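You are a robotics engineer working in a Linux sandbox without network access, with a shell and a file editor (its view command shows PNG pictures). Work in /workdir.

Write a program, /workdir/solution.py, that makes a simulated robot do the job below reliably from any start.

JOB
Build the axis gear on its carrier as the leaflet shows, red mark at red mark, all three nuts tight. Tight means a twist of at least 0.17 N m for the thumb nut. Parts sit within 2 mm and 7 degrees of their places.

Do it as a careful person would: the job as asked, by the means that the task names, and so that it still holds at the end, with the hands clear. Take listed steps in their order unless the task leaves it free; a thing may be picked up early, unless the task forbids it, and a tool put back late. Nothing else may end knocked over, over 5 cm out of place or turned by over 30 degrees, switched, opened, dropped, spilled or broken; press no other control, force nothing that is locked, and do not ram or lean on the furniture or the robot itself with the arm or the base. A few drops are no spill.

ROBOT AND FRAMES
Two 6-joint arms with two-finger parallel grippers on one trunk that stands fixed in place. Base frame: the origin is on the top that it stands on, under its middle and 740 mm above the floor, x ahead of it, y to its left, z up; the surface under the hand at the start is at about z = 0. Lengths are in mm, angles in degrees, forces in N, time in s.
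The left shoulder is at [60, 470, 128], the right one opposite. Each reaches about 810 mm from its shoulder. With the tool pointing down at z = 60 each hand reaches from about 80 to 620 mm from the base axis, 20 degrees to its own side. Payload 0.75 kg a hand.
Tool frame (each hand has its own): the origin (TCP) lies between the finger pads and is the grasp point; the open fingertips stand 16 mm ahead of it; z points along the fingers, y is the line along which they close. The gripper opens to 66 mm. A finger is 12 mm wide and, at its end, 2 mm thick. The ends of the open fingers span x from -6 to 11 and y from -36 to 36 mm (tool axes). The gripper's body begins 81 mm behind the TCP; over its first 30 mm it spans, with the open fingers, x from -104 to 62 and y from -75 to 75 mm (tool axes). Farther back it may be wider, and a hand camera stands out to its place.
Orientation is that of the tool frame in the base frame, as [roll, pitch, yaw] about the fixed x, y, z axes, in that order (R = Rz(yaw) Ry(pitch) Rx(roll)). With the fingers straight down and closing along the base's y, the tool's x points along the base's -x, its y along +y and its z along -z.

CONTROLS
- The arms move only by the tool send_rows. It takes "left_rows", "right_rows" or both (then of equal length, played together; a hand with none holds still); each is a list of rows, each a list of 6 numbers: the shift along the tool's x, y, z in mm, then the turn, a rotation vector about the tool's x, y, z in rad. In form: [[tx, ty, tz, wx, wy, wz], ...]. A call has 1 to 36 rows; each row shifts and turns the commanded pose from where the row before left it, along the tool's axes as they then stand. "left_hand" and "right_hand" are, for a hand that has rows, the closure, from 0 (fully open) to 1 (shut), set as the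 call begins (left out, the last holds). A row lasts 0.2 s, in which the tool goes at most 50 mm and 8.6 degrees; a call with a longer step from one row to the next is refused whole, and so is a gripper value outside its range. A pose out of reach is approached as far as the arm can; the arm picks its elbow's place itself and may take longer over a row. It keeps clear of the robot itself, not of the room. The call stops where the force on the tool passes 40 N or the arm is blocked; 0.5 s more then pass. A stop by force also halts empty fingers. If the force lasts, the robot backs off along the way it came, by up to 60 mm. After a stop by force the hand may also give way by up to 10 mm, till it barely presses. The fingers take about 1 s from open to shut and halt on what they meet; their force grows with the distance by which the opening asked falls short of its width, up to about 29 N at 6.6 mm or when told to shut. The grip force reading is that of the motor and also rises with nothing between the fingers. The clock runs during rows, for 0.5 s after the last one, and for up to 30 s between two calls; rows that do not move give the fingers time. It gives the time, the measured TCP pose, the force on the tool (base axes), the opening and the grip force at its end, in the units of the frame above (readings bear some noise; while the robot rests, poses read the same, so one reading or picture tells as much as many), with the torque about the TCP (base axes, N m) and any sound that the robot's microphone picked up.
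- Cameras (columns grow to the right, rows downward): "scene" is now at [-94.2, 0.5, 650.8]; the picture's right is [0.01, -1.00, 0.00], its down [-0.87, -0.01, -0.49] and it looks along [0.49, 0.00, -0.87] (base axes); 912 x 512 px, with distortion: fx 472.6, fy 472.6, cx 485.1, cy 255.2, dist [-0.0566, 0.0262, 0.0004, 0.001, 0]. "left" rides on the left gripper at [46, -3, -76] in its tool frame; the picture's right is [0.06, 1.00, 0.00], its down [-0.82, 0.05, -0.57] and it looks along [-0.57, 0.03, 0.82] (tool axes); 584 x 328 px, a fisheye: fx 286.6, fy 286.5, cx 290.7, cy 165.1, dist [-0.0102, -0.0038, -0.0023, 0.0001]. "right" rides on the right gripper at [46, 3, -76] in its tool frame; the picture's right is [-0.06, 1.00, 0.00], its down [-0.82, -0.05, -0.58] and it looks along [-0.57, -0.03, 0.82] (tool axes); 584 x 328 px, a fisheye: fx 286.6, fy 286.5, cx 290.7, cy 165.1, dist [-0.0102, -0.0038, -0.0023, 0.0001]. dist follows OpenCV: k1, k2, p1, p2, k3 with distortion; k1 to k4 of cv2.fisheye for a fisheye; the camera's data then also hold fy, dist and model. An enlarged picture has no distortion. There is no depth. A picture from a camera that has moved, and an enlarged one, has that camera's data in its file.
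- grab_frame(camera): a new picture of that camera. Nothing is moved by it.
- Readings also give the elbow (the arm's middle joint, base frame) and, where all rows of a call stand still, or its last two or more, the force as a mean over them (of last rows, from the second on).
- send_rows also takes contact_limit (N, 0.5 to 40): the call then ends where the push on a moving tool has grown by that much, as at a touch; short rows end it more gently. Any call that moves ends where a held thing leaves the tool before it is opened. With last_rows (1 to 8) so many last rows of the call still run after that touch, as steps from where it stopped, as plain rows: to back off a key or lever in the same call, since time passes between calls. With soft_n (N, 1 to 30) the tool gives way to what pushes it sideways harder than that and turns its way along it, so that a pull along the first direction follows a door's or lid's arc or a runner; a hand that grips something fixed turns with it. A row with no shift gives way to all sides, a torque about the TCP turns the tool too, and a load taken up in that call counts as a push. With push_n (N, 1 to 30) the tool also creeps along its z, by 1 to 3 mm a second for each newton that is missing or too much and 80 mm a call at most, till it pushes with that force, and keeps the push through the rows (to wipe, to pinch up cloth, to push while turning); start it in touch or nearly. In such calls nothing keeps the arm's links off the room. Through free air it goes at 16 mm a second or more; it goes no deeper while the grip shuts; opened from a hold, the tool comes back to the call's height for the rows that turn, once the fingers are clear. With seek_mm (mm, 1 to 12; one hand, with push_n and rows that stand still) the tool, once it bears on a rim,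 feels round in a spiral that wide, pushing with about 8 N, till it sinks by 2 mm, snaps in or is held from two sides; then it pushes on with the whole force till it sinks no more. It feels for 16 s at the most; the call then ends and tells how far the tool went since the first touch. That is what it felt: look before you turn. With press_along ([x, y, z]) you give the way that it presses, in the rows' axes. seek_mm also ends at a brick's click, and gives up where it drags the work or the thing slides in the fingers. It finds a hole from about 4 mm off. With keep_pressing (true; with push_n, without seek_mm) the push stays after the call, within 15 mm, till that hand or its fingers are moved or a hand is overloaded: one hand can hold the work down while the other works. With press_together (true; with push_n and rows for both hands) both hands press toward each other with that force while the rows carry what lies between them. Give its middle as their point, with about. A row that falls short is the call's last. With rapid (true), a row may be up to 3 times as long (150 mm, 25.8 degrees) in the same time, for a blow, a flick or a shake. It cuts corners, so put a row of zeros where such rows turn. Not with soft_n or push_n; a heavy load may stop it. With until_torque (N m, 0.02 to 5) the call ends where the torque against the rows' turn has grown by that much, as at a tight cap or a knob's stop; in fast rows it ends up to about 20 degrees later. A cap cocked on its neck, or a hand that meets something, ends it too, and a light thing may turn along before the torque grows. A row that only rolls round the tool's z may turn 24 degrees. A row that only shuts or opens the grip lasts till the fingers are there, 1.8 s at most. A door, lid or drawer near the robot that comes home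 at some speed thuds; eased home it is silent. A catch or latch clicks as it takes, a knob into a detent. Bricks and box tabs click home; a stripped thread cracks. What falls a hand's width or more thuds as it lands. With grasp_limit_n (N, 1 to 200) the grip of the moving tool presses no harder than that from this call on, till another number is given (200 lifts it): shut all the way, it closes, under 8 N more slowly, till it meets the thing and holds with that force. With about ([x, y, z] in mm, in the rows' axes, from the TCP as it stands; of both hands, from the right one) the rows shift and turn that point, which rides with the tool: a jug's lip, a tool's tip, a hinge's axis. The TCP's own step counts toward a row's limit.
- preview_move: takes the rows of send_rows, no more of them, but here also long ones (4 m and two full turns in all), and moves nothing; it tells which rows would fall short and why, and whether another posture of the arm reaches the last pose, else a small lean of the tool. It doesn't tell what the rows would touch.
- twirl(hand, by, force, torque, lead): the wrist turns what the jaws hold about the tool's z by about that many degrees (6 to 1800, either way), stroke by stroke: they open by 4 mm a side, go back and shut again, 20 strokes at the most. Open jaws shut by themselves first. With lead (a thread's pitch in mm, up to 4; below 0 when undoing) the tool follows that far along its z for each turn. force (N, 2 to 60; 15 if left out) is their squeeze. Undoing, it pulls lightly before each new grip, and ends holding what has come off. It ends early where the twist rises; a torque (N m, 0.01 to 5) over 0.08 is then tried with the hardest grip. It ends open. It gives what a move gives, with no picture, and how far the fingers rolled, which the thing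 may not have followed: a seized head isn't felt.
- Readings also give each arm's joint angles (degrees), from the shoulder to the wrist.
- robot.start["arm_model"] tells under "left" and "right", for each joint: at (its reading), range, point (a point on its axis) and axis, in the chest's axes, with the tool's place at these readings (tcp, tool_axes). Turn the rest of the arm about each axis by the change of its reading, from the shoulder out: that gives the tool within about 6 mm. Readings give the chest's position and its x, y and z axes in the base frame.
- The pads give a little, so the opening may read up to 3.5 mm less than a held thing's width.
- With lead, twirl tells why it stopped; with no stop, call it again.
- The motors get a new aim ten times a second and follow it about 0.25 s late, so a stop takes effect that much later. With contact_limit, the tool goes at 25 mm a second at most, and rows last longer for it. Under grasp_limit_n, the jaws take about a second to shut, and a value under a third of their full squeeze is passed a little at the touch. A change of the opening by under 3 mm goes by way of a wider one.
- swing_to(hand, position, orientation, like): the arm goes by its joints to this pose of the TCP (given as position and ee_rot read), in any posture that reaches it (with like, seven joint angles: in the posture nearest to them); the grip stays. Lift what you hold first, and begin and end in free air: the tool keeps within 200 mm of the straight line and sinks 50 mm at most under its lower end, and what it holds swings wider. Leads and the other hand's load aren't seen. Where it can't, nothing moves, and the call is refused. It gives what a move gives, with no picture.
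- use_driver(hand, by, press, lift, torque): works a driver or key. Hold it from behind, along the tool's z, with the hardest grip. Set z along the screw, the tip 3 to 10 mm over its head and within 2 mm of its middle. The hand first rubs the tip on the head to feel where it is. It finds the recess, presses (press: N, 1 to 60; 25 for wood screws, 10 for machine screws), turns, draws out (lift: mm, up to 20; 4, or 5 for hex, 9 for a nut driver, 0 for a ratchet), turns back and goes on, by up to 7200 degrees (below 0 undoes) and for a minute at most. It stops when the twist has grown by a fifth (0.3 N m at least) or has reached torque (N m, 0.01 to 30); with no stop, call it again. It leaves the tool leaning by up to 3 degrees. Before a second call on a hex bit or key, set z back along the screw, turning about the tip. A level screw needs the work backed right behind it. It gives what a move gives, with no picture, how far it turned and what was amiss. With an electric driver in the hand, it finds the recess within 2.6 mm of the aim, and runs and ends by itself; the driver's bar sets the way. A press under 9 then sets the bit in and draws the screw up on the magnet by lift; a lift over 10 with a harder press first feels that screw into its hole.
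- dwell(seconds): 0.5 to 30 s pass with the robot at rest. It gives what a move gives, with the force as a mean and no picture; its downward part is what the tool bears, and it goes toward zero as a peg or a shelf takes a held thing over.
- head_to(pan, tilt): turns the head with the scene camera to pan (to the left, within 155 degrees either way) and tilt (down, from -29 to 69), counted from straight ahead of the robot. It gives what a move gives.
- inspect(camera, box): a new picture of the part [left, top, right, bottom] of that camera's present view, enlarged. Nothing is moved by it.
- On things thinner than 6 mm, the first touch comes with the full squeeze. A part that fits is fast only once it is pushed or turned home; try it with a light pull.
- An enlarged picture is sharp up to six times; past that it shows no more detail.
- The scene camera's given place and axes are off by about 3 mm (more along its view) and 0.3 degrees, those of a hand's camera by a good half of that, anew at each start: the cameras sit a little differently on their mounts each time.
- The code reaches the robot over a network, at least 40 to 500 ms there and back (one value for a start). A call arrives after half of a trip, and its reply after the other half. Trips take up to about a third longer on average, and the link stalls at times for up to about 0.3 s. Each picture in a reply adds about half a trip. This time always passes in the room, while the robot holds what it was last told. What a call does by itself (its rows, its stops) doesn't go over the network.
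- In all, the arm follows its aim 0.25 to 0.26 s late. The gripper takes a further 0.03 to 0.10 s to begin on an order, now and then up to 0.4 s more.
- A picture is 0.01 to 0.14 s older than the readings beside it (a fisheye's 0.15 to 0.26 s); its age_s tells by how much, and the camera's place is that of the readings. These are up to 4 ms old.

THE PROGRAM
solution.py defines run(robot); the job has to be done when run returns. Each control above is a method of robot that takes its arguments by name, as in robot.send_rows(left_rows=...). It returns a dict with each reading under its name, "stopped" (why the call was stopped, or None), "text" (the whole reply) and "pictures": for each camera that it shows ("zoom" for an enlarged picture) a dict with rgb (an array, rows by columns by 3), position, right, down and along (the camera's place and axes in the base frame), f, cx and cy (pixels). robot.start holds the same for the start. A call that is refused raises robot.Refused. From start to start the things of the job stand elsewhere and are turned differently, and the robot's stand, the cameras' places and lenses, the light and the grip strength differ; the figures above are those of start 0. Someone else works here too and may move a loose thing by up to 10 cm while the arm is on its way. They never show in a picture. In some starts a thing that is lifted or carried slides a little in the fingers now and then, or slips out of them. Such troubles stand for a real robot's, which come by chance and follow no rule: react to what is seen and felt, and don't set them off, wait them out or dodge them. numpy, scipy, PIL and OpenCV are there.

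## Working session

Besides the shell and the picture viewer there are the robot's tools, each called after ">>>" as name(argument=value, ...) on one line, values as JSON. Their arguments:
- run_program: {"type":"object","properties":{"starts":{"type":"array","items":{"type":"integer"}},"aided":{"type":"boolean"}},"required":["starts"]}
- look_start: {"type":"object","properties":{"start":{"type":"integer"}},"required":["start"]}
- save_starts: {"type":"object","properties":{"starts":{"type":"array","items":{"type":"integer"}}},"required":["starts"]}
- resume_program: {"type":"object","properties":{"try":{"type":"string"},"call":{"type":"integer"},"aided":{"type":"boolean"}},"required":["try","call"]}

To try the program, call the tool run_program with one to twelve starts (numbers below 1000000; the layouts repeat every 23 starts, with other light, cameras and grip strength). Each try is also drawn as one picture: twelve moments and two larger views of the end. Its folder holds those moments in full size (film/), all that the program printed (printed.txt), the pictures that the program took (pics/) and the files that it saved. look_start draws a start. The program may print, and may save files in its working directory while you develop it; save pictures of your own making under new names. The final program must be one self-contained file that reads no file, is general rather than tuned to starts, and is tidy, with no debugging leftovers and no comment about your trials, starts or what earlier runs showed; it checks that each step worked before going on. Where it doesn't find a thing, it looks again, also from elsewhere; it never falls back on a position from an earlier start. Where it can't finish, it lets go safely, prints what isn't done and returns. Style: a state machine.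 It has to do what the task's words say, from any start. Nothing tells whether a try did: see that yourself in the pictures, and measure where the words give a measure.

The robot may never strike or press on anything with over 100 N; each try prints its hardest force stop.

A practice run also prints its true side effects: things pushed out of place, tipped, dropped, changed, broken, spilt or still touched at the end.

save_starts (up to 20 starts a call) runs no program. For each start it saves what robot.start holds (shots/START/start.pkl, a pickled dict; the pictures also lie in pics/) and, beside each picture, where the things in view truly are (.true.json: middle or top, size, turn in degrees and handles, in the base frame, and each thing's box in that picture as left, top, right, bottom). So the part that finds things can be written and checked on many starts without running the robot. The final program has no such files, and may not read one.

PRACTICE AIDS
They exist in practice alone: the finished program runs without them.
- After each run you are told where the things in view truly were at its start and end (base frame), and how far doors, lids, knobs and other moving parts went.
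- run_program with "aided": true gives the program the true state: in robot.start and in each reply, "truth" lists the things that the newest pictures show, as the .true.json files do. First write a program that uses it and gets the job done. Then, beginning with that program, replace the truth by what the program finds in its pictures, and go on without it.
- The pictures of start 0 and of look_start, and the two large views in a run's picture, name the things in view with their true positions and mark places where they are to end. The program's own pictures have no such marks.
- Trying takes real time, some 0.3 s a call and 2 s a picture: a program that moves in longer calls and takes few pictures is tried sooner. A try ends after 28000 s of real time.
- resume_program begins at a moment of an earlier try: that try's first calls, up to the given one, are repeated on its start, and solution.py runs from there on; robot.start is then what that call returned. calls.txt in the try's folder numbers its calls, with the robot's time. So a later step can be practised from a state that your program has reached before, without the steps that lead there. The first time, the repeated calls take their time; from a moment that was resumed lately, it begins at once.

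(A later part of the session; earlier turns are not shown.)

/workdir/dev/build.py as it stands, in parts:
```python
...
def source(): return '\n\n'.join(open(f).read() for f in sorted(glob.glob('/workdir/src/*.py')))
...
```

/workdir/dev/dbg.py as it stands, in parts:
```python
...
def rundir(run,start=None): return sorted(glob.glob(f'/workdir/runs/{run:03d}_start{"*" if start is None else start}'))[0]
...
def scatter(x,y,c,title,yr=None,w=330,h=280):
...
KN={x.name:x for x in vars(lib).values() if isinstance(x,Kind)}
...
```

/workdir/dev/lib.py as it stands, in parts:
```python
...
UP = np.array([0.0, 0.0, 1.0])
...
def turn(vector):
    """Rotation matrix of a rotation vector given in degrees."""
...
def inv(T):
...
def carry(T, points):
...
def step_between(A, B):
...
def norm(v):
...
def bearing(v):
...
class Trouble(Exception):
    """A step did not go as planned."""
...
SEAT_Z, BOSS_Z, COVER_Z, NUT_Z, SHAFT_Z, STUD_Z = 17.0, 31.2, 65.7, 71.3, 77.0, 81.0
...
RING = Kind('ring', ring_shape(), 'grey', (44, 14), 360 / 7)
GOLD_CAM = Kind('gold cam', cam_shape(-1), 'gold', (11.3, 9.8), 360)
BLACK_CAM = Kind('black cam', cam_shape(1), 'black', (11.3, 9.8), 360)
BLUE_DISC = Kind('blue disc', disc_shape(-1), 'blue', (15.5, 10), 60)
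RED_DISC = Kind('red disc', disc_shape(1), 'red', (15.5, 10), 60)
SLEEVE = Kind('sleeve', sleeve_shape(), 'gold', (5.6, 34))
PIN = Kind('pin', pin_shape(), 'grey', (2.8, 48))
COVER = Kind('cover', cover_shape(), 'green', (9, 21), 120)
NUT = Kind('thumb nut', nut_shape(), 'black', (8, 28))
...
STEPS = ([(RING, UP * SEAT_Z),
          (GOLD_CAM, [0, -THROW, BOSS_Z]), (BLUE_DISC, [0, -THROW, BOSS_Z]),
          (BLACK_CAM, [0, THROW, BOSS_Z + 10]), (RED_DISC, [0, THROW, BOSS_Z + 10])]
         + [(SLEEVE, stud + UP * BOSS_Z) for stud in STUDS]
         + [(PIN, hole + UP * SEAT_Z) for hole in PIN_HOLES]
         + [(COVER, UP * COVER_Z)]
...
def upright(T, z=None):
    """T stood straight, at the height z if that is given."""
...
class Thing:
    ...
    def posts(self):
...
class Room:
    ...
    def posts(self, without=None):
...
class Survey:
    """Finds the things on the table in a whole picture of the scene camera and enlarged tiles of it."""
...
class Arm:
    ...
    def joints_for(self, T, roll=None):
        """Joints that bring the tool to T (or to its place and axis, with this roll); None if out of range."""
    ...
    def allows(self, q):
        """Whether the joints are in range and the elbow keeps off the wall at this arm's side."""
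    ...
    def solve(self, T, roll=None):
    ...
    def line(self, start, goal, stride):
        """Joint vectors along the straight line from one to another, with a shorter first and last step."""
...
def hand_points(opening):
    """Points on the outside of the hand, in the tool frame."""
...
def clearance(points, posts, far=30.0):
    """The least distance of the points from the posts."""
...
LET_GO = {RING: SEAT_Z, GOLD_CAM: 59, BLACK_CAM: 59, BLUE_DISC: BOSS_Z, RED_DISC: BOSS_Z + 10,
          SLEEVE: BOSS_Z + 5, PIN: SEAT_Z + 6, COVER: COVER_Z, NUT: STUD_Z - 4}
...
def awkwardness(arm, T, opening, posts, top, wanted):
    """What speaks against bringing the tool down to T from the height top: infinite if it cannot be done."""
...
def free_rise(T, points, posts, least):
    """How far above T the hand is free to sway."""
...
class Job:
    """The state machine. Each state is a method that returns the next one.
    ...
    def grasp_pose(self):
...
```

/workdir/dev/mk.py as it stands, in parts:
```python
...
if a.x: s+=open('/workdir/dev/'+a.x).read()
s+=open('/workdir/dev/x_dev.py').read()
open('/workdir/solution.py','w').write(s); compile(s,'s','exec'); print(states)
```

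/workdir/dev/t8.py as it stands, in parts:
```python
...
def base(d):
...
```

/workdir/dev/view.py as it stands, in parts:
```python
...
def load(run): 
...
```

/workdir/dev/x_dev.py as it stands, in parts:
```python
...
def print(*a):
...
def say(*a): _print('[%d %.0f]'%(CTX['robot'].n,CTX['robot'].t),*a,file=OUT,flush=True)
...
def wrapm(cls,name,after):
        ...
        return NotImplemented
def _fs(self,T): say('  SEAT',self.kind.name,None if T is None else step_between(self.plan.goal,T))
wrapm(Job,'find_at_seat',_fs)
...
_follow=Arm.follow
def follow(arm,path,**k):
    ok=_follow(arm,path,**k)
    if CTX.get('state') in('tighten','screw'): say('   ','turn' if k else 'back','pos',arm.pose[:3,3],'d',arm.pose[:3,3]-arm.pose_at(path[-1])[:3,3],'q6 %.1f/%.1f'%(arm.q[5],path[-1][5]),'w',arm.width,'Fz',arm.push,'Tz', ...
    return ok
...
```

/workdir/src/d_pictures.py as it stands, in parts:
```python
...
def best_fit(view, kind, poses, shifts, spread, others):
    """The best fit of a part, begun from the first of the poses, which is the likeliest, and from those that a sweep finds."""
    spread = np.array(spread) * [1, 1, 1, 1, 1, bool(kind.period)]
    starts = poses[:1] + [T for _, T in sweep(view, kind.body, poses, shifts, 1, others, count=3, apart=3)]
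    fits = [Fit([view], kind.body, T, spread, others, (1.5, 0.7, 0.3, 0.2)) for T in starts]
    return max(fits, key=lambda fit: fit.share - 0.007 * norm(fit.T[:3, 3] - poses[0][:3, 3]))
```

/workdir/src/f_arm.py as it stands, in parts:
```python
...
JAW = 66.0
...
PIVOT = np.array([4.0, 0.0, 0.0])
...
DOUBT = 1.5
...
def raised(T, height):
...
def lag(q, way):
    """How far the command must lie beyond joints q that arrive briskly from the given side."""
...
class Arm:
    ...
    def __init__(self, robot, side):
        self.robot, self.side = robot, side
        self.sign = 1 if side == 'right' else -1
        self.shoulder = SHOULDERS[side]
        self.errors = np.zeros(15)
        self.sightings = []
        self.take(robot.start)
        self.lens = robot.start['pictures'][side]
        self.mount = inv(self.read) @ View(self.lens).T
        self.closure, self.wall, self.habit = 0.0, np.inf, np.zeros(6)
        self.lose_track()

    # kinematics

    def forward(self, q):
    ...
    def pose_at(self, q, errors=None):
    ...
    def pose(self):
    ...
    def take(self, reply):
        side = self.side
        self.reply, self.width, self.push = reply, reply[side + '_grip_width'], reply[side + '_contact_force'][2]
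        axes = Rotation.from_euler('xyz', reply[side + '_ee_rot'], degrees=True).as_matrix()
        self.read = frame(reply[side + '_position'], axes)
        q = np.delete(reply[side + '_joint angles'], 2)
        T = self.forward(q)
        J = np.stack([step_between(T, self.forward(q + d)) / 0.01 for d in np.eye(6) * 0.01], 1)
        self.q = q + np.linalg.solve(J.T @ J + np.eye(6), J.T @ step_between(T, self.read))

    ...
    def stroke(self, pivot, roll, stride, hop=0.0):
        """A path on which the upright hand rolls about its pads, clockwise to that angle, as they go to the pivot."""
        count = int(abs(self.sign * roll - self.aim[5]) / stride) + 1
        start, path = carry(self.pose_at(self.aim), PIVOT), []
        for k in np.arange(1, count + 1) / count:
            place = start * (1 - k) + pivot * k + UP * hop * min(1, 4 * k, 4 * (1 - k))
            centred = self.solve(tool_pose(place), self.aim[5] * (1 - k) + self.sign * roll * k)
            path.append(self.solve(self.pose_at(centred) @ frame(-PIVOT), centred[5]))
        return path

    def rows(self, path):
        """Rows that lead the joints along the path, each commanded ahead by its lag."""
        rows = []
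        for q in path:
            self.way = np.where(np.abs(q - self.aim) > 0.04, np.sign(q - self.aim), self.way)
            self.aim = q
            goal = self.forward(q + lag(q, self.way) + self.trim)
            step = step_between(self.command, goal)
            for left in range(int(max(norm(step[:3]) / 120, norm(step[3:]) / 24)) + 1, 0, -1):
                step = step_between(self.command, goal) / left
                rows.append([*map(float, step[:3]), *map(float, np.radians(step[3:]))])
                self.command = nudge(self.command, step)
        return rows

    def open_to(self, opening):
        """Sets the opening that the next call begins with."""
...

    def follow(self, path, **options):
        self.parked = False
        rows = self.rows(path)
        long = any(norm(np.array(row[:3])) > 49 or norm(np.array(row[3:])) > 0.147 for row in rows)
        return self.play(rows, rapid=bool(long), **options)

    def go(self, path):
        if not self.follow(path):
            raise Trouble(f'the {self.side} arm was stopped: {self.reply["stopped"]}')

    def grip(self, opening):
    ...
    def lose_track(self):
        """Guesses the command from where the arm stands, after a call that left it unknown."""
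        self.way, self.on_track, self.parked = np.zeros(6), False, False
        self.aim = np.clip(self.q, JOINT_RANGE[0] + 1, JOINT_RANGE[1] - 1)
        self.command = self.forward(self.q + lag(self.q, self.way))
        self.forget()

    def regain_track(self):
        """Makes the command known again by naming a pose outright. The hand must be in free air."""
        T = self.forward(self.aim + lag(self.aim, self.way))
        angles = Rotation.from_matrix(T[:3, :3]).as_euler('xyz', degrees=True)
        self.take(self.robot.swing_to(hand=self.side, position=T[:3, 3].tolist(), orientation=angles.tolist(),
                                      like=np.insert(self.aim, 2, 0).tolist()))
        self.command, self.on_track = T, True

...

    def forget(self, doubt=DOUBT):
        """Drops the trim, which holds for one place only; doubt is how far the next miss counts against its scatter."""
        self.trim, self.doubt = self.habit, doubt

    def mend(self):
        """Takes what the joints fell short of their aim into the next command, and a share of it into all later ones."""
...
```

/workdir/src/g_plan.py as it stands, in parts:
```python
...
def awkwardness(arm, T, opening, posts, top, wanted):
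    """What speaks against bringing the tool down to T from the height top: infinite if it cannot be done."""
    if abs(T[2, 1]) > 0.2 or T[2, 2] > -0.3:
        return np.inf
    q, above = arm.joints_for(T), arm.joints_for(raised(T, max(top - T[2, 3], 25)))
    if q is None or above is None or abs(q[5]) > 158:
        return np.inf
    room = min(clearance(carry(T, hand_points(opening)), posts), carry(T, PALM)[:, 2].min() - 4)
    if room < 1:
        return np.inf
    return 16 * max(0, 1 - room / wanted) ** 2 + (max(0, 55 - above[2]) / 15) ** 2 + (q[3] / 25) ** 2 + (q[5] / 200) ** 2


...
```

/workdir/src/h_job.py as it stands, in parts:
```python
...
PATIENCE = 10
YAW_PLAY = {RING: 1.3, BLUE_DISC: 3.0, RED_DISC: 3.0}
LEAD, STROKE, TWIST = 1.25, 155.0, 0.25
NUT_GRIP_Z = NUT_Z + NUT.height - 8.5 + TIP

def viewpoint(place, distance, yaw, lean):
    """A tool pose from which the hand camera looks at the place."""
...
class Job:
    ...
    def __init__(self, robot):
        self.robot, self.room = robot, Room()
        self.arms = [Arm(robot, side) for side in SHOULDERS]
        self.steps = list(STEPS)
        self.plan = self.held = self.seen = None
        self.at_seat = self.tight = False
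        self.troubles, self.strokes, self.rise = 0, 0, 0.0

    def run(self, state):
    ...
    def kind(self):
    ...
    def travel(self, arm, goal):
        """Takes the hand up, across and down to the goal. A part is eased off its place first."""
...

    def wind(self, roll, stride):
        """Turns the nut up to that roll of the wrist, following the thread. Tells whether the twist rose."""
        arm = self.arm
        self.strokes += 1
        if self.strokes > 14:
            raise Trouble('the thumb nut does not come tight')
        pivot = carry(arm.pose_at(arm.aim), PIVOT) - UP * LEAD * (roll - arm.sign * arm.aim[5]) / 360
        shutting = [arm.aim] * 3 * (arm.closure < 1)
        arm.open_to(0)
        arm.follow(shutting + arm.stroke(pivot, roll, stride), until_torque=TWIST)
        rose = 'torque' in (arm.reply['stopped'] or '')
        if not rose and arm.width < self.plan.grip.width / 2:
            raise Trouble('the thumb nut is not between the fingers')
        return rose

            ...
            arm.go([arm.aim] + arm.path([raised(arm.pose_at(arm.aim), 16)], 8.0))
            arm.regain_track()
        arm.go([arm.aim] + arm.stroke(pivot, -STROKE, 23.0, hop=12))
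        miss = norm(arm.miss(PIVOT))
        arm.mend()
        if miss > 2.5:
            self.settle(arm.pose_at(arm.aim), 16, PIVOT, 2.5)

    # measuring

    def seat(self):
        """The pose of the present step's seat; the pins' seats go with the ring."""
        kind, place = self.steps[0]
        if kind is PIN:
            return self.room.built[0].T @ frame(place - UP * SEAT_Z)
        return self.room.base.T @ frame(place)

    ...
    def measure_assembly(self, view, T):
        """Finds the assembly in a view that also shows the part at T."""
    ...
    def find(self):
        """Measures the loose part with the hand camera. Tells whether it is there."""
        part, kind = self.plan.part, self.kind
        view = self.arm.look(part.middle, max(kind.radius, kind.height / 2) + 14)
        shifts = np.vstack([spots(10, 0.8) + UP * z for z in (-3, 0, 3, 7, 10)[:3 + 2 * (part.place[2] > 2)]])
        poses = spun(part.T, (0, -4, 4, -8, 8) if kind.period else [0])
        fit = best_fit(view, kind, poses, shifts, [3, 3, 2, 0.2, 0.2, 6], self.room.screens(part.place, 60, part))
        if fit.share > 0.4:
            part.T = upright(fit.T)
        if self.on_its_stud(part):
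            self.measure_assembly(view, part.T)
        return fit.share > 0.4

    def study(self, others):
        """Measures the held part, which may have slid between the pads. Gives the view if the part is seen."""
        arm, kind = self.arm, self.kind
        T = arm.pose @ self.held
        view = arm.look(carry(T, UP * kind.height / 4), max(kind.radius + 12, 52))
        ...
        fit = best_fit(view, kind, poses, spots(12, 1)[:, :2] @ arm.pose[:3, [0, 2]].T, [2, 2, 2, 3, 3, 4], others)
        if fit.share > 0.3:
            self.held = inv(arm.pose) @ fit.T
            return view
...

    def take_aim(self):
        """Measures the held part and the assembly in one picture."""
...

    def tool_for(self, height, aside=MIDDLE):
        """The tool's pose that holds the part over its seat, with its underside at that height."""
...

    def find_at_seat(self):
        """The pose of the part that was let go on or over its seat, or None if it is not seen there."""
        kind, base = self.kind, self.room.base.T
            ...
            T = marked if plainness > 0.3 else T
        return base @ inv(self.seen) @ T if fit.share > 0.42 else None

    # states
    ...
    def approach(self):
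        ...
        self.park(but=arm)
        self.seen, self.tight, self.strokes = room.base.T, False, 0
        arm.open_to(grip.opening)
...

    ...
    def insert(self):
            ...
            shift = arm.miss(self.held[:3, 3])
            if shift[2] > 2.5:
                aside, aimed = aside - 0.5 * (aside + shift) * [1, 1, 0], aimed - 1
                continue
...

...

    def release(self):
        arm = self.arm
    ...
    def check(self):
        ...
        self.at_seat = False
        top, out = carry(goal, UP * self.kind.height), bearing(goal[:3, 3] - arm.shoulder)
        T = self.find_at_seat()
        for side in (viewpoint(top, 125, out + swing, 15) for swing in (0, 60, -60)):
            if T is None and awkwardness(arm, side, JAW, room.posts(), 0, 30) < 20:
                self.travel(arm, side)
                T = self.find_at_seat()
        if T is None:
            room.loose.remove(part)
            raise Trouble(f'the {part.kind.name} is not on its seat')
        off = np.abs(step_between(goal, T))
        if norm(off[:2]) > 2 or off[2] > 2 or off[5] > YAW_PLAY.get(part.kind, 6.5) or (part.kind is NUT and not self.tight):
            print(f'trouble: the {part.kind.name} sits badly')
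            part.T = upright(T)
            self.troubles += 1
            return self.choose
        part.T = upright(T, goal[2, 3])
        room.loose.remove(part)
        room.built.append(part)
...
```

```bash
cd /workdir
cp -r src /workdir/dev/src_017
python - <<'E'
import re
def sub(f,a,b,n=1):
    s=open(f).read(); assert s.count(a)>=1,(f,a); assert n==0 or s.count(a)==n,(f,a,s.count(a)); open(f,'w').write(s.replace(a,b))
A='src/f_arm.py'; J='src/h_job.py'; D='src/d_pictures.py'
sub(A,"""        self.closure, self.wall, self.habit = 0.0, np.inf, np.zeros(6)
        self.lose_track()
""","""        self.closure, self.wall, self.habit = 0.0, np.inf, np.zeros(6)
        self.forget()
        self.lose_track()
""")
sub(A,"""        self.reply, self.width, self.push = reply, reply[side + '_grip_width'], reply[side + '_contact_force'][2]
""","""        self.reply, self.width = reply, reply[side + '_grip_width']
        self.push, self.twist = reply[side + '_contact_force'][2], reply[side + '_torque'][2]
""")
sub(A,"""        count = int(abs(self.sign * roll - self.aim[5]) / stride) + 1
        start, path = carry(self.pose_at(self.aim), PIVOT), []
        for k in np.arange(1, count + 1) / count:
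            place = start * (1 - k) + pivot * k + UP * hop * min(1, 4 * k, 4 * (1 - k))
""","""        count = max(int(abs(self.sign * roll - self.aim[5]) / stride) + 1, 8 * (hop > 0))
        start, path = carry(self.pose_at(self.aim), PIVOT), []
        for k in np.arange(1, count + 1) / count:
            place = start * (1 - k) + pivot * k + UP * hop * min(1, min(k, 1 - k) * count / 3.5)
""")
sub(A,'''    def rows(self, path):
        """Rows that lead the joints along the path, each commanded ahead by its lag."""
        rows = []
        for q in path:
            self.way = np.where(np.abs(q - self.aim) > 0.04, np.sign(q - self.aim), self.way)
''','''    def rows(self, path, dragging):
        """Rows that lead the joints along the path, each commanded ahead by its lag."""
        rows = []
        for q in path:
            self.way = np.where(np.abs(q - self.aim) > 0.04, np.sign(q - self.aim), self.way) * dragging
''')
sub(A,"""    def follow(self, path, **options):
        self.parked = False
        rows = self.rows(path)
""","""    def follow(self, path, dragging=True, **options):
        self.parked = False
        rows = self.rows(path, dragging)
""")
sub(A,"""    def go(self, path):
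        if not self.follow(path):""","""    def go(self, path, dragging=True):
        if not self.follow(path, dragging):""")
sub(A,"""        self.command = self.forward(self.q + lag(self.q, self.way))
        self.forget()
""","""        self.command = self.forward(self.q + lag(self.q, self.way) + self.trim)
""")
sub(A,"T = self.forward(self.aim + lag(self.aim, self.way))","T = self.forward(self.aim + lag(self.aim, self.way) + self.trim)")
sub(D,"""    return max(fits, key=lambda fit: fit.share - 0.007 * norm(fit.T[:3, 3] - poses[0][:3, 3]))""",
"""    return max(fits, key=lambda fit: fit.share - norm(step_between(poses[0], fit.T).reshape(2, 3)) @ [0.007, 0.004])""")
s=open(J).read()
a=s.index('    def wind(self'); b=s.index('    # measuring')
s=s[:a]+'''    def wind(self, roll, stride, **limit):
        """Turns the nut up to that roll of the wrist, following the thread. Gives the twist beyond the wrist's friction."""
        arm = self.arm
        sink = LEAD * (roll - arm.sign * arm.aim[5]) / 360
        path = [arm.aim] * 3 * (arm.closure < 1) + arm.stroke(carry(arm.pose_at(arm.aim), PIVOT) - UP * sink, roll, stride)
        arm.open_to(0)
        self.thread = max(0.0, self.thread - sink)
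        if not arm.follow(path, dragging=False, **limit):
            return SNUG
        if arm.width < self.plan.grip.width / 2:
            raise Trouble('the thumb nut is not between the fingers')
        return arm.twist - np.median(self.idle_twists)

    def take_new_grip(self):
        """Opens the hand and rolls it back, hopping over the cover's hub."""
        arm, pivot = self.arm, carry(self.seen, np.r_[self.steps[0][1][:2], NUT_GRIP_Z + self.thread])
        self.strokes += 1
        if self.strokes > 16:
            raise Trouble('the thumb nut does not come tight')
        arm.open_to(32)
        if not arm.on_track:
            arm.go([arm.aim] + arm.path([raised(arm.pose_at(arm.aim), 16)], 8.0))
            arm.regain_track()
        for _ in range(4):
            arm.go([arm.aim] + arm.stroke(pivot, -STROKE, 23.0, hop=12), dragging=False)
            miss = arm.miss(PIVOT)
            arm.mend()
            if norm(miss[:2]) < 2.2 and abs(miss[2]) < 3:
                break

'''+s[b:]
a=s.index('            if shift[2] > 2.5:\n                aside'); b=s.index('    def release(self)')
s=s[:a]+'''            if kind is NUT and self.over_the_stud():
                return self.screw
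            if kind is NUT or shift[2] > 2.5:
                aside, aimed = aside - 0.5 * (aside + shift) * [1, 1, 0], aimed - 1
                continue
            arm.go(arm.path([self.tool_for(LET_GO[kind] - 1, aside)], 6.0))
            if arm.miss(self.held[:3, 3])[2] < 4:
                return self.release
            aimed = 0
        raise Trouble(f'the {kind.name} does not go in')

    def screw(self):
        """Runs the nut down by strokes of the wrist till the twist rises."""
        self.held, self.at_seat = None, True
        self.arm.forget(8.0, self.arm.trim)
        while self.wind(STROKE, 23.0, until_torque=SNUG) < SNUG:
            self.idle_twists.append(self.arm.twist)
            self.take_new_grip()
        return self.tighten

    def tighten(self):
        """Turns on in short steps with a new grip, till the twist is well over the wanted one or the pads slip."""
        self.take_new_grip()
        twists = [0.0]
        for roll in np.arange(18, 120, 18) - STROKE:
            twists.append(self.wind(roll, 6.1))
            if twists[-1] > 1.5 * TIGHT or min(twists[-2:]) > SNUG:
                break
        self.twists.append(max(twists))
        if max(twists) < SNUG:
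            return self.screw
        return self.release if max(twists) > TIGHT or len(self.twists) > 2 else self.tighten

'''+s[b:]
s=s.replace('''    def tool_for(self''','''    def over_the_stud(self):
        """Whether the held nut has come down on its stud. If so, thread is how far it has yet to go."""
        self.take_aim()
        off = (inv(self.seen) @ self.arm.pose @ self.held)[:3, 3] - self.steps[0][1]
        self.thread = off[2]
        return norm(off[:2]) < 1.3 and off[2] < STUD_Z - NUT_Z + 0.5

    def tool_for(self''')
s=s.replace("LEAD, STROKE, TWIST = 1.25, 155.0, 0.25\n","LEAD, STROKE = 1.25, 155.0\nSNUG, TIGHT = 0.12, 0.17\n")
s=s.replace("""YAW_PLAY = {RING: 1.3, BLUE_DISC: 3.0, RED_DISC: 3.0}
""","""
# How far from its seat a part may be measured: aside, in height and in turn.
PLAY = {RING: (2, 3, 1.3), GOLD_CAM: (2, 3, 20), BLACK_CAM: (2, 3, 20), BLUE_DISC: (2, 2.5, 3), RED_DISC: (2, 2.5, 3),
        SLEEVE: (2, 3, 180), PIN: (3, 5, 180), COVER: (2, 2.5, 6.5), NUT: (2, 1.5, 180)}
""")
s=s.replace("""        self.at_seat = self.tight = False
        self.troubles, self.strokes, self.rise = 0, 0, 0.0
""","""        self.at_seat, self.troubles, self.rise = False, 0, 0.0
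        self.strokes, self.thread, self.twists, self.idle_twists = 0, 0.0, [], [0.09]
""")
s=s.replace("self.seen, self.tight, self.strokes = room.base.T, False, 0","self.seen, self.strokes, self.twists = room.base.T, 0, []")
s=s.replace("""            self.measure_assembly(view, part.T)
        return fit.share > 0.4""","""            self.measure_assembly(view, part.T)
            self.thread = (inv(self.seen) @ part.T)[2, 3] - NUT_Z
        return fit.share > 0.3""").replace("        if fit.share > 0.4:\n            part.T = upright","        if fit.share > 0.3:\n            part.T = upright")
a=s.index("        top, out = carry(goal, UP"); b=s.index("        part.T = upright(T, goal[2, 3])")
s=s[:a]+'''        top, out = carry(goal, UP * self.kind.height), bearing(goal[:3, 3] - arm.shoulder)
        sides = [viewpoint(top, 125, out + swing, 15) for swing in (0, 60, -60)]
        sights = self.find_at_seat()
        for side in sorted(sides, key=lambda T: T[:3, 0] @ arm.pose[:3, 0]):
            if len(sights) < 2 and not any(map(self.sits_well, sights)) and awkwardness(arm, side, JAW, room.posts(), 0, 30) < 20:
                self.travel(arm, side)
                sights += self.find_at_seat()
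        if not sights:
            room.loose.remove(part)
            raise Trouble(f'the {part.kind.name} is not on its seat')
        T = sights[-1]
        if not self.sits_well(T) or (part.kind is NUT and max(self.twists, default=0) < SNUG):
            print(f'trouble: the {part.kind.name} sits badly')
            part.T = upright(T)
            self.troubles += 1
            return self.choose
'''+s[b:]
s=s.replace('''"""The pose of the part that was let go on or over its seat, or None if it is not seen there."""''','''"""A list with the pose of the part that was let go on or over its seat; empty if it is not seen there."""''')
s=s.replace("""        return base @ inv(self.seen) @ T if fit.share > 0.42 else None
""","""        return [base @ inv(self.seen) @ T] if fit.share > 0.42 else []

    def sits_well(self, T):
        off = np.abs(step_between(self.plan.goal, T))
        return (np.array([norm(off[:2]), off[2], off[5]]) < PLAY[self.kind]).all()
""")
open(J,'w').write(s)
sub(A,'''    def forget(self, doubt=DOUBT):
        """Drops the trim, which holds for one place only; doubt is how far the next miss counts against its scatter."""
        self.trim, self.doubt = self.habit, doubt
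''','''    def forget(self, doubt=DOUBT):
        """Drops the trim, which holds for one place only; doubt is how far the next miss counts against its scatter."""
        self.trim, self.doubt = self.habit, doubt
''')
sub(J,"self.arm.forget(8.0, self.arm.trim)","self.arm.doubt = 8.0")
sub('dev/x_dev.py',"""def _fs(self,T): say('  SEAT',self.kind.name,None if T is None else step_between(self.plan.goal,T))""","""def _fs(self,T): say('  SEAT',self.kind.name,step_between(self.plan.goal,T[0]) if T else None)""")
sub('dev/x_dev.py',"""def follow(arm,path,**k):
    ok=_follow(arm,path,**k)
    if CTX.get('state') in('tighten','screw'): say('   ','turn' if k else 'back',""","""def follow(arm,path,*a,**k):
    ok=_follow(arm,path,*a,**k)
    if CTX.get('state') in('tighten','screw'): say('   ','turn' if arm.closure==1 else 'back',""")
open('dev/x_dev.py','a').write("""wrapm(Job,'over_the_stud',lambda self,r:say('  STUD',r,(inv(self.seen)@self.arm.pose@self.held)[:3,3]-self.steps[0][1]))
""")
E
sed -n '/def insert/,/def release/p' src/h_job.py
```

```text
    def insert(self):
        """Lowers the part into its seat. Where it meets a rim, it is lifted and tried again a little aside."""
        arm, kind = self.arm, self.kind
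        aside, aimed = MIDDLE, 0
        for attempt in range(10):
            if not aimed:
                self.settle(self.tool_for(ENTRY[kind] + 4), self.rise - 4, self.held[:3, 3], 1.5)
                self.take_aim()
                aside, aimed = MIDDLE, 3
            search = heading(137 * attempt) * 0.15 * attempt * (attempt > 1)
            arm.go(arm.swoop(self.tool_for(ENTRY[kind], aside + search), self.rise, 7.0, beyond=5))
            shift = arm.miss(self.held[:3, 3])
            if kind is NUT and self.over_the_stud():
                return self.screw
            if kind is NUT or shift[2] > 2.5:
                aside, aimed = aside - 0.5 * (aside + shift) * [1, 1, 0], aimed - 1
                continue
            arm.go(arm.path([self.tool_for(LET_GO[kind] - 1, aside)], 6.0))
            if arm.miss(self.held[:3, 3])[2] < 4:
                return self.release
            aimed = 0
        raise Trouble(f'the {kind.name} does not go in')

    def screw(self):
        """Runs the nut down by strokes of the wrist till the twist rises."""
        self.held, self.at_seat = None, True
        self.arm.doubt = 8.0
        while self.wind(STROKE, 23.0, until_torque=SNUG) < SNUG:
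            self.idle_twists.append(self.arm.twist)
            self.take_new_grip()
        return self.tighten

    def tighten(self):
        """Turns on in short steps with a new grip, till the twist is well over the wanted one or the pads slip."""
        self.take_new_grip()
        twists = [0.0]
        for roll in np.arange(18, 120, 18) - STROKE:
            twists.append(self.wind(roll, 6.1))
            if twists[-1] > 1.5 * TIGHT or min(twists[-2:]) > SNUG:
                break
        self.twists.append(max(twists))
        if max(twists) < SNUG:
            return self.screw
        return self.release if max(twists) > TIGHT or len(self.twists) > 2 else self.tighten

    def release(self):
```

```bash
cd /workdir/runs; grep -n -B14 -A6 -E "PRINT trouble" 017_start1/trace.txt | cut -c1-200 | head -70; grep -n -B4 -A8 "no free way" 017_start8/trace.txt | cut -c1-260; cat ../dev/t22.py
```

```text
152-[82 126] == check gold cam
153-[84 127]   look 29
154-[84 127]     fit base share 0.60 n 806 [ 0.19  0.19  0.36 -0.08 -0.01  0.01]
155-[84 127]     best gold cam share 0.65 n 153 [ 0.03  0.32  1.12 -0.77  0.55 -2.26] rivals 0.44@2 0.31@12
156-[84 127]   SEAT gold cam [ 0.03  0.32  1.12 -0.77  0.55 -2.26]
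157-[84 127] == choose blue disc
158-[84 127] == approach blue disc left lean 0 cost 5.5  blue disc [287.05 465.33   0.  ]
159-[87 131]   look 30
160-[87 131]     best blue disc share 0.67 n 286 [-0.66  2.7  -1.65 -0.08  0.09  0.  ] rivals 
161-[87 131] == grasp blue disc
162-[88 134]   miss [1.55 0.34 1.03] dq [-0.26  0.   -0.29  0.26  0.18 -0.39] F [-0.9  0.4 11.2]
163-[89 135]   grip 0 -> 30.6 26.4
164-[89 135] == bring blue disc
165-[90 137]   TEXT send_rows stopped in row 9 (left hand): the held thing left the tool; the commanded pose is now the measured one | left joints allow a turn about the tool's z of: [170.0, -170.0] /
166:[90 137] PRINT trouble: the left arm was stopped: stopped in row 9 (left hand): the held thing left the tool; the commanded pose is now the measured one
167-[90 137] == recover blue disc
168-[91 138]   grip 42 -> 41.3 0.1
169-[91 138] == survey blue disc
170-[108 143]     fit blue disc share 0.84 n 478 [-0.25  0.35 -0.11 -0.01  0.03  1.27]
171-[108 143]     fit black cam share 0.35 n 660 [ 0.01 -1.6   0.01  0.   -0.    1.56]
172-[108 143]     fit black cam share 0.27 n 732 [-1.15 -0.45  0.01 -0.    0.    7.08]
--
276-[140 223] == release black cam
277-[141 224]   grip 32.6 -> 32.5 0.0
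278-[142 226] == check black cam
279-[144 227]   look 51
280-[144 227]     fit base share 0.62 n 857 [0.16 0.   0.07 0.01 0.01 0.03]
281-[144 227]     best black cam share 0.73 n 136 [-0.14  0.34  1.09 -0.33 -0.33  0.07] rivals 0.25@7
282-[144 227]   SEAT black cam [-0.14  0.34  1.09 -0.33 -0.33  0.07]
283-[144 227] == choose red disc
284-[144 227] == approach red disc left lean 0 cost 5.4  red disc [479.44 397.4    0.  ]
285-[147 231]   look 52
286-[147 231]     best red disc share 0.75 n 341 [-0.31  2.59 -1.51  0.07  0.06 -0.01] rivals 
287-[147 231] == grasp red disc
288-[148 233]   miss [1.02 0.35 1.09] dq [-0.08  0.04 -0.33  0.01  0.32  0.1 ] F [0.1 1.  5.3]
289-[149 235]   grip 0 -> 34.9 25.9
290:[149 235] PRINT trouble: the grip missed the red disc
291-[149 235] == recover red disc
292-[150 236]   grip 42 -> 41.6 0.1
293-[150 236] == survey red disc
294-[165 239]     fit red disc share 0.83 n 1074 [ 0.26  0.14 -0.04  0.   -0.01  1.23]
295-[165 239]     fit sleeve share 0.75 n 283 [ 0.23 -0.47  0.    0.   -0.    0.  ]
296-[165 239]     fit sleeve share 0.73 n 566 [ 0.12 -0.45  0.    0.01  0.    0.  ]
--
706-[426 673]   miss [-0.42 -1.14  2.88] dq [-0.   -0.42  0.1   0.25 -0.2  -0.08] F [ 3.6 -6.1 10.7]
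707-[428 674]   look 121
708-[428 674]     best thumb nut share 0.57 n 123 [-0.05  0.25 -7.39  0.25 -2.38  0.05] rivals 0.43@6 0.51@3
709-[428 674]     fit base share 0.45 n 1504 [-0.21  0.1   0.28 -0.01  0.12  0.26]
710-[429 678]   miss [3.08 0.34 5.34] dq [-0.23 -0.63 -0.06 -0.19 -0.16 -0.04] F [ 4.4 -4.7 14.9]
711-[430 680]   miss [1.54 0.24 3.67] dq [-0.03 -0.55  0.17 -0.29 -0.21  0.  ] F [ 4.4 -4.7 13.6]
712-[431 684]   miss [-0.32 -0.99  3.56] dq [ 0.01 -0.63  0.32  0.18 -0.34 -0.16] F [ 4.7 -4.9 13.9]
713-[432 686]   miss [-0.71 -0.85 -4.77] dq [ 0.13  0.06  0.81 -0.   -0.87  0.08] F [ 6.6 -8.1  7.9]
714-[433 689]   miss [ 0.82 -0.26 -3.25] dq [-0.04  0.33  0.04 -0.05 -0.27  0.14] F [ 1.8 -2.3  2.1]
715-[434 692]   miss [ 0.35 -0.08  0.4 ] dq [-0.05 -0.02 -0.06  0.05 -0.   -0.15] F [ 1.2 -0.8  2.3]
716-[436 692]   look 122
717-[436 692]     best thumb nut share 0.60 n 125 [-0.37 -0.73 -1.87 -1.04  0.34 -0.  ] rivals 0.58@7 0.54@6 0.49@6
718-[436 692]     fit base share 0.45 n 1525 [-0.23  0.27 -0.13  0.01  0.04  0.02]
719-[437 696]   miss [-0.07 -1.15  3.07] dq [-0.02 -0.4   0.03  0.22 -0.16  0.14] F [ 4.5 -7.2 11.2]
720:[437 696] PRINT trouble: the thumb nut does not go in
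721-[437 696] == recover thumb nut
722-[437 696] == set_down thumb nut
723-[440 702]   look 123
724-[440 702]     best thumb nut share 0.80 n 128 [ 0.88  0.52 -0.49  0.08 -0.92  0.  ] rivals 0.53@2
725-[442 706]   grip 33 -> 32.4 0.1
726-[443 707] == choose thumb nut
--
747-[460 740]   miss [-0.68 -0.44  0.92] dq [ 0.01  0.18 -0.47  0.17  0.54  0.01] F [ 0.7 -0.3  2.8]
748-[462 741]   look 127
749-[462 741]     best thumb nut share 0.64 n 122 [-1.8  -0.22 -4.05  0.41  6.91  0.05] rivals 0.25@4 0.47@2 0.44@2
750-[462 741]     fit base share 0.42 n 1084 [-0.2   0.06 -0.19 -0.    0.01  0.06]
464-[307 510]     best pin share 0.72 n 159 [-0.12 -0.47  0.89 -0.04 -0.25 -0.  ] rivals 0.71@1 0.65@2
465-[307 510]   SEAT pin [-0.12 -0.47  0.89 -0.04 -0.25 -0.  ]
466-[307 510] == choose pin
467-[307 510] == approach pin right lean 10 cost 2.6  pin [ 147.55 -305.08    0.  ]
468:[307 510] PRINT trouble: no free way leads there
469-[307 510] == recover pin
470-[308 511]   grip 23 -> 22.1 0.2
471-[308 511] == survey pin
472-[323 515]     fit pin share 0.82 n 465 [ 0.45 -0.21  0.01  0.01  0.01 -0.  ]
473-[323 515]     fit pin share 0.30 n 442 [-0.21 -0.33 -0.   -0.   -0.01  0.  ]
474-[323 515]     fit pin share 0.78 n 220 [-0.01  0.3   0.01  0.01  0.   -0.  ]
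475-[323 515]     fit pin share 0.23 n 440 [-0.11  0.43 -0.   -0.    0.    0.  ]
476-[323 515]     fit cover share 0.75 n 389 [ 0.24  0.07  0.04 -0.01 -0.01  0.37]
from dbg import *
import sys,time
class R:
    start=pickle.load(open('/workdir/shots/0/start.pkl','rb')); Refused=KeyError
def load_room(a):
    b,f,l,s=pickle.load(open(f'/tmp/room_{a}.pkl','rb')); room=Room(); mk=lambda L:[Thing(KN[n],T) for n,T in L]
    room.base=mk(b)[0]; room.fixtures=mk(f); room.loose=mk(l); room.strangers=s; return room
if __name__=='__main__':
  for a in sys.argv[1:]:
    job=Job(R()); job.room=room=load_room(a); print('start',a,'base',room.base.place)
    for arm in job.arms: arm.wall=620 if arm.side=='right' else 900; arm.aim=arm.solve(parking(arm))
    n=0
    while job.steps and n<40:
        n+=1; t=time.time()
        try: job.choose()
        except Trouble as e: print('  TROUBLE',e); job.steps.pop(0); continue
        p=job.plan; t1=time.time()-t; arm=p.arm; msg=''
        try:
            g=job.grasp_pose(); rise=free_rise(g,hand_points(p.grip.opening),room.posts(),p.grip.depth+16); r1=route(arm,arm.pose_at(arm.aim),raised(g,rise),hand_points(p.grip.opening),room.posts())
            job.held=inv(p.grip.T); job.seen=room.base.T; arm.width=p.grip.width; arm.closure=1
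            goal=p.goal@p.grip.T if p.rest else job.tool_for(ENTRY[job.kind]); rise2=free_rise(goal,job.outside(arm),room.posts(p.part),20)
            r2=route(arm,raised(g,12),raised(goal,rise2),job.outside(arm),room.posts(p.part)); arm.aim=arm.solve(r2[-1]); msg='rise %d %d'%(rise,rise2)
        except Trouble as e: msg='ROUTE '+str(e)
        job.held=None
        if p.rest or p.cost>12 or 'ROUTE' in msg or t1>3 or p.part.kind in FALLEN: print('  %-18s %s %-5s lean %3d cost %.1f t %.1f+%.1f'%(p.part.kind.name,p.part.place,arm.side,p.grip.lean,p.cost,t1,time.time()-t-t1),'-> %s %s'%(p.rest.kind.name,p.rest.place) if p.rest else '',msg)
        if p.rest: room.loose=[p.rest if x is p.part else x for x in room.loose]
        else: room.loose.remove(p.part); p.part.T=upright(p.goal); room.built.append(p.part); job.steps.pop(0)
```

```bash
cd /workdir; python - <<'E'
def sub(f,a,b,n=1):
    s=open(f).read(); assert s.count(a)==n,(f,a,s.count(a)); open(f,'w').write(s.replace(a,b))
sub('src/h_job.py',"if twists[-1] > 1.5 * TIGHT or min(twists[-2:]) > SNUG:","if twists[-1] > 1.5 * TIGHT or min(twists[-2:]) > SNUG or not self.arm.on_track:")
E
cat > dev/ckl.py <<'E'
"""offline loader of checkpoints: from ckl import *; job=ck(run,start,call)"""
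import glob,io,zlib,pickle,build
open('/workdir/dev/lib.py','w').write(build.source())
from dbg import *
class FakeRobot:
    Refused=KeyError; n=0
def _revive(o,memo):
    if id(o) in memo: return memo[id(o)]
    if isinstance(o,dict) and '__cls__' in o:
        x=memo[id(o)]=object.__new__(getattr(lib,o['__cls__'])); x.__dict__.update({k:_revive(v,memo) for k,v in o.items() if k!='__cls__'}); return x
    if type(o) is list: x=memo[id(o)]=[]; x.extend(_revive(v,memo) for v in o); return x
    if type(o) is tuple: return tuple(_revive(v,memo) for v in o)
    return o
def ck(run,start,call,state='*'):
    f=sorted(glob.glob(rundir(run,start)+'/ck/%04d_%s.pkl'%(call,state)))[0]
    class U(pickle.Unpickler):
        def persistent_load(s,p): return FakeRobot() if p=='robot' else KN[p[1]]
    raw=U(io.BytesIO(zlib.decompress(open(f,'rb').read()))).load(); return _revive(dict(raw)['job'],{})
E
cd dev; cat > t30.py <<'E'
from ckl import *
job=ck(17,8,307,'approach'); arm=job.arm; room=job.room; p=job.plan
g=job.grasp_pose(); rise=free_rise(g,hand_points(p.grip.opening),room.posts(),p.grip.depth+16); goal=raised(g,rise)
start=arm.pose_at(arm.aim); print(arm.aim,start[:3,3],arm.parked,rise,arm.solve(goal),arm.wall)
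pts=hand_points(25)
for T in (start,goal): print(clearance(carry(T,pts),room.posts()))
for h in (0,25,50,90,140): print(h,arm.joints_for(raised(goal,h)),clearance(carry(raised(goal,h),pts),room.posts()))
for q in arm.line(arm.aim,arm.solve(raised(goal,25)),25.): print(q,arm.allows(q),clearance(carry(arm.pose_at(q),pts),room.posts()),arm.pose_at(q)[:3,3])
E
python t30.py
```

```text
Traceback (most recent call last):
  File "/workdir/dev/t30.py", line 4, in <module>
    start=arm.pose_at(arm.aim); print(arm.aim,start[:3,3],arm.parked,rise,arm.solve(goal),arm.wall)
                                                                          ~~~~~~~~~^^^^^^
  File "/workdir/dev/lib.py", line 973, in solve
    raise Trouble('a pose is out of reach')
lib.Trouble: a pose is out of reach
```

```bash
cd /workdir/dev; cat > t30.py <<'E'
from ckl import *
job=ck(17,8,307,'approach'); arm=job.arm; room=job.room; p=job.plan
g=job.grasp_pose(); rise=free_rise(g,hand_points(p.grip.opening),room.posts(),p.grip.depth+16); goal=raised(g,rise)
start=arm.pose_at(arm.aim); print(arm.aim,start[:3,3],arm.parked,rise,arm.wall, arm.joints_for(g))
pts=hand_points(p.grip.opening)
for h in (0,10,25,31,50,90,140,180): print(h,arm.joints_for(raised(g,h)),clearance(carry(raised(g,h),pts),room.posts(p.part)))
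E
python t30.py
```

```text
[ 67.39  44.46  41.75   1.2   84.05 -24.95] [286.31  70.62 125.  ] False 31 625.0 [ 62.6  -28.74 154.06   0.95  44.57 -16.72]
0 [ 62.6  -28.74 154.06   0.95  44.57 -16.72] 19.620994894825827
10 [ 62.6  -30.43 152.8    0.81  47.52 -16.5 ] 19.620994894825827
25 [ 62.6  -32.65 150.79   0.63  51.74 -16.23] 19.620994894825827
31 None 19.620994894825827
50 None 24.899712030464993
90 None 30.0
140 None 30.0
180 None 30.0
```

```bash
cd /workdir; sed -i 's/arm.joints_for(raised(T, max(top - T\[2, 3\], 25)))/arm.joints_for(raised(T, max(top - T[2, 3], 40)))/' src/g_plan.py; cd dev; cat > x_exp4.py <<'E'
def PATCH0(job):
    job.steps=[s for s in STEPS if s[0] in (SLEEVE,COVER,NUT)]
    sv=Survey.find_parts; Survey.find_parts=lambda s,w:sv(s,[k for k,_ in STEPS if k not in (SLEEVE,COVER,NUT)]+w)
    rel=Job.release; did=[]
    def release(self):
        if self.kind is NUT: say('TWISTS',np.array(self.twists),'idle',np.array(self.idle_twists))
        if len(self.steps)<=2 and self.twists and len(self.steps) not in did:
            CTX['state']='tighten'; arm=self.arm; did.append(len(self.steps))
            try:
                if len(self.steps)==2:
                    self.strokes=0; self.take_new_grip()
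                    for roll in np.arange(10,71,10)-STROKE: say('FORWARD',roll+STROKE,'%.2f'%self.wind(roll,5.1))
                    self.take_new_grip(); arm.go(arm.stroke(carry(arm.pose_at(arm.aim),PIVOT),-60,23.0,hop=12),False)
                    for roll in -60-np.arange(3,46,3): self.wind(roll,5.1); say('REVERSE',roll+60,arm.twist,'q6 %.1f'%arm.q[5])
                    for roll in -105+np.arange(4,73,4): self.wind(roll,5.1); say('AGAIN',roll+60,arm.twist,'q6 %.1f'%arm.q[5])
                else:
                    for thr in (0.17,0.21,0.25,0.3):
                        self.strokes=0; self.take_new_grip(); t=self.wind(42-STROKE,6.1,until_torque=thr); say('LADDER',thr,'fired' if not arm.on_track else 'not','%.2f'%t)
                        if arm.on_track: break
            except Trouble as e: say('EXP',e)
        return rel(self)
    release.__name__='release'; Job.release=release
E
python mk.py --x x_exp4.py; ls /tmp/room_* 2>/dev/null | head -30
```

```text
['approach', 'begin', 'bring', 'calibrate', 'check', 'choose', 'finish', 'grasp', 'insert', 'let_go', 'recover', 'release', 'screw', 'set_down', 'survey', 'tighten']
/tmp/room_0.pkl
/tmp/room_1.pkl
/tmp/room_2.pkl
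/tmp/room_3.pkl
/tmp/room_4.pkl
/tmp/room_7.pkl
/tmp/room_d2.pkl
/tmp/room_d5.pkl
/tmp/room_x.pkl
```

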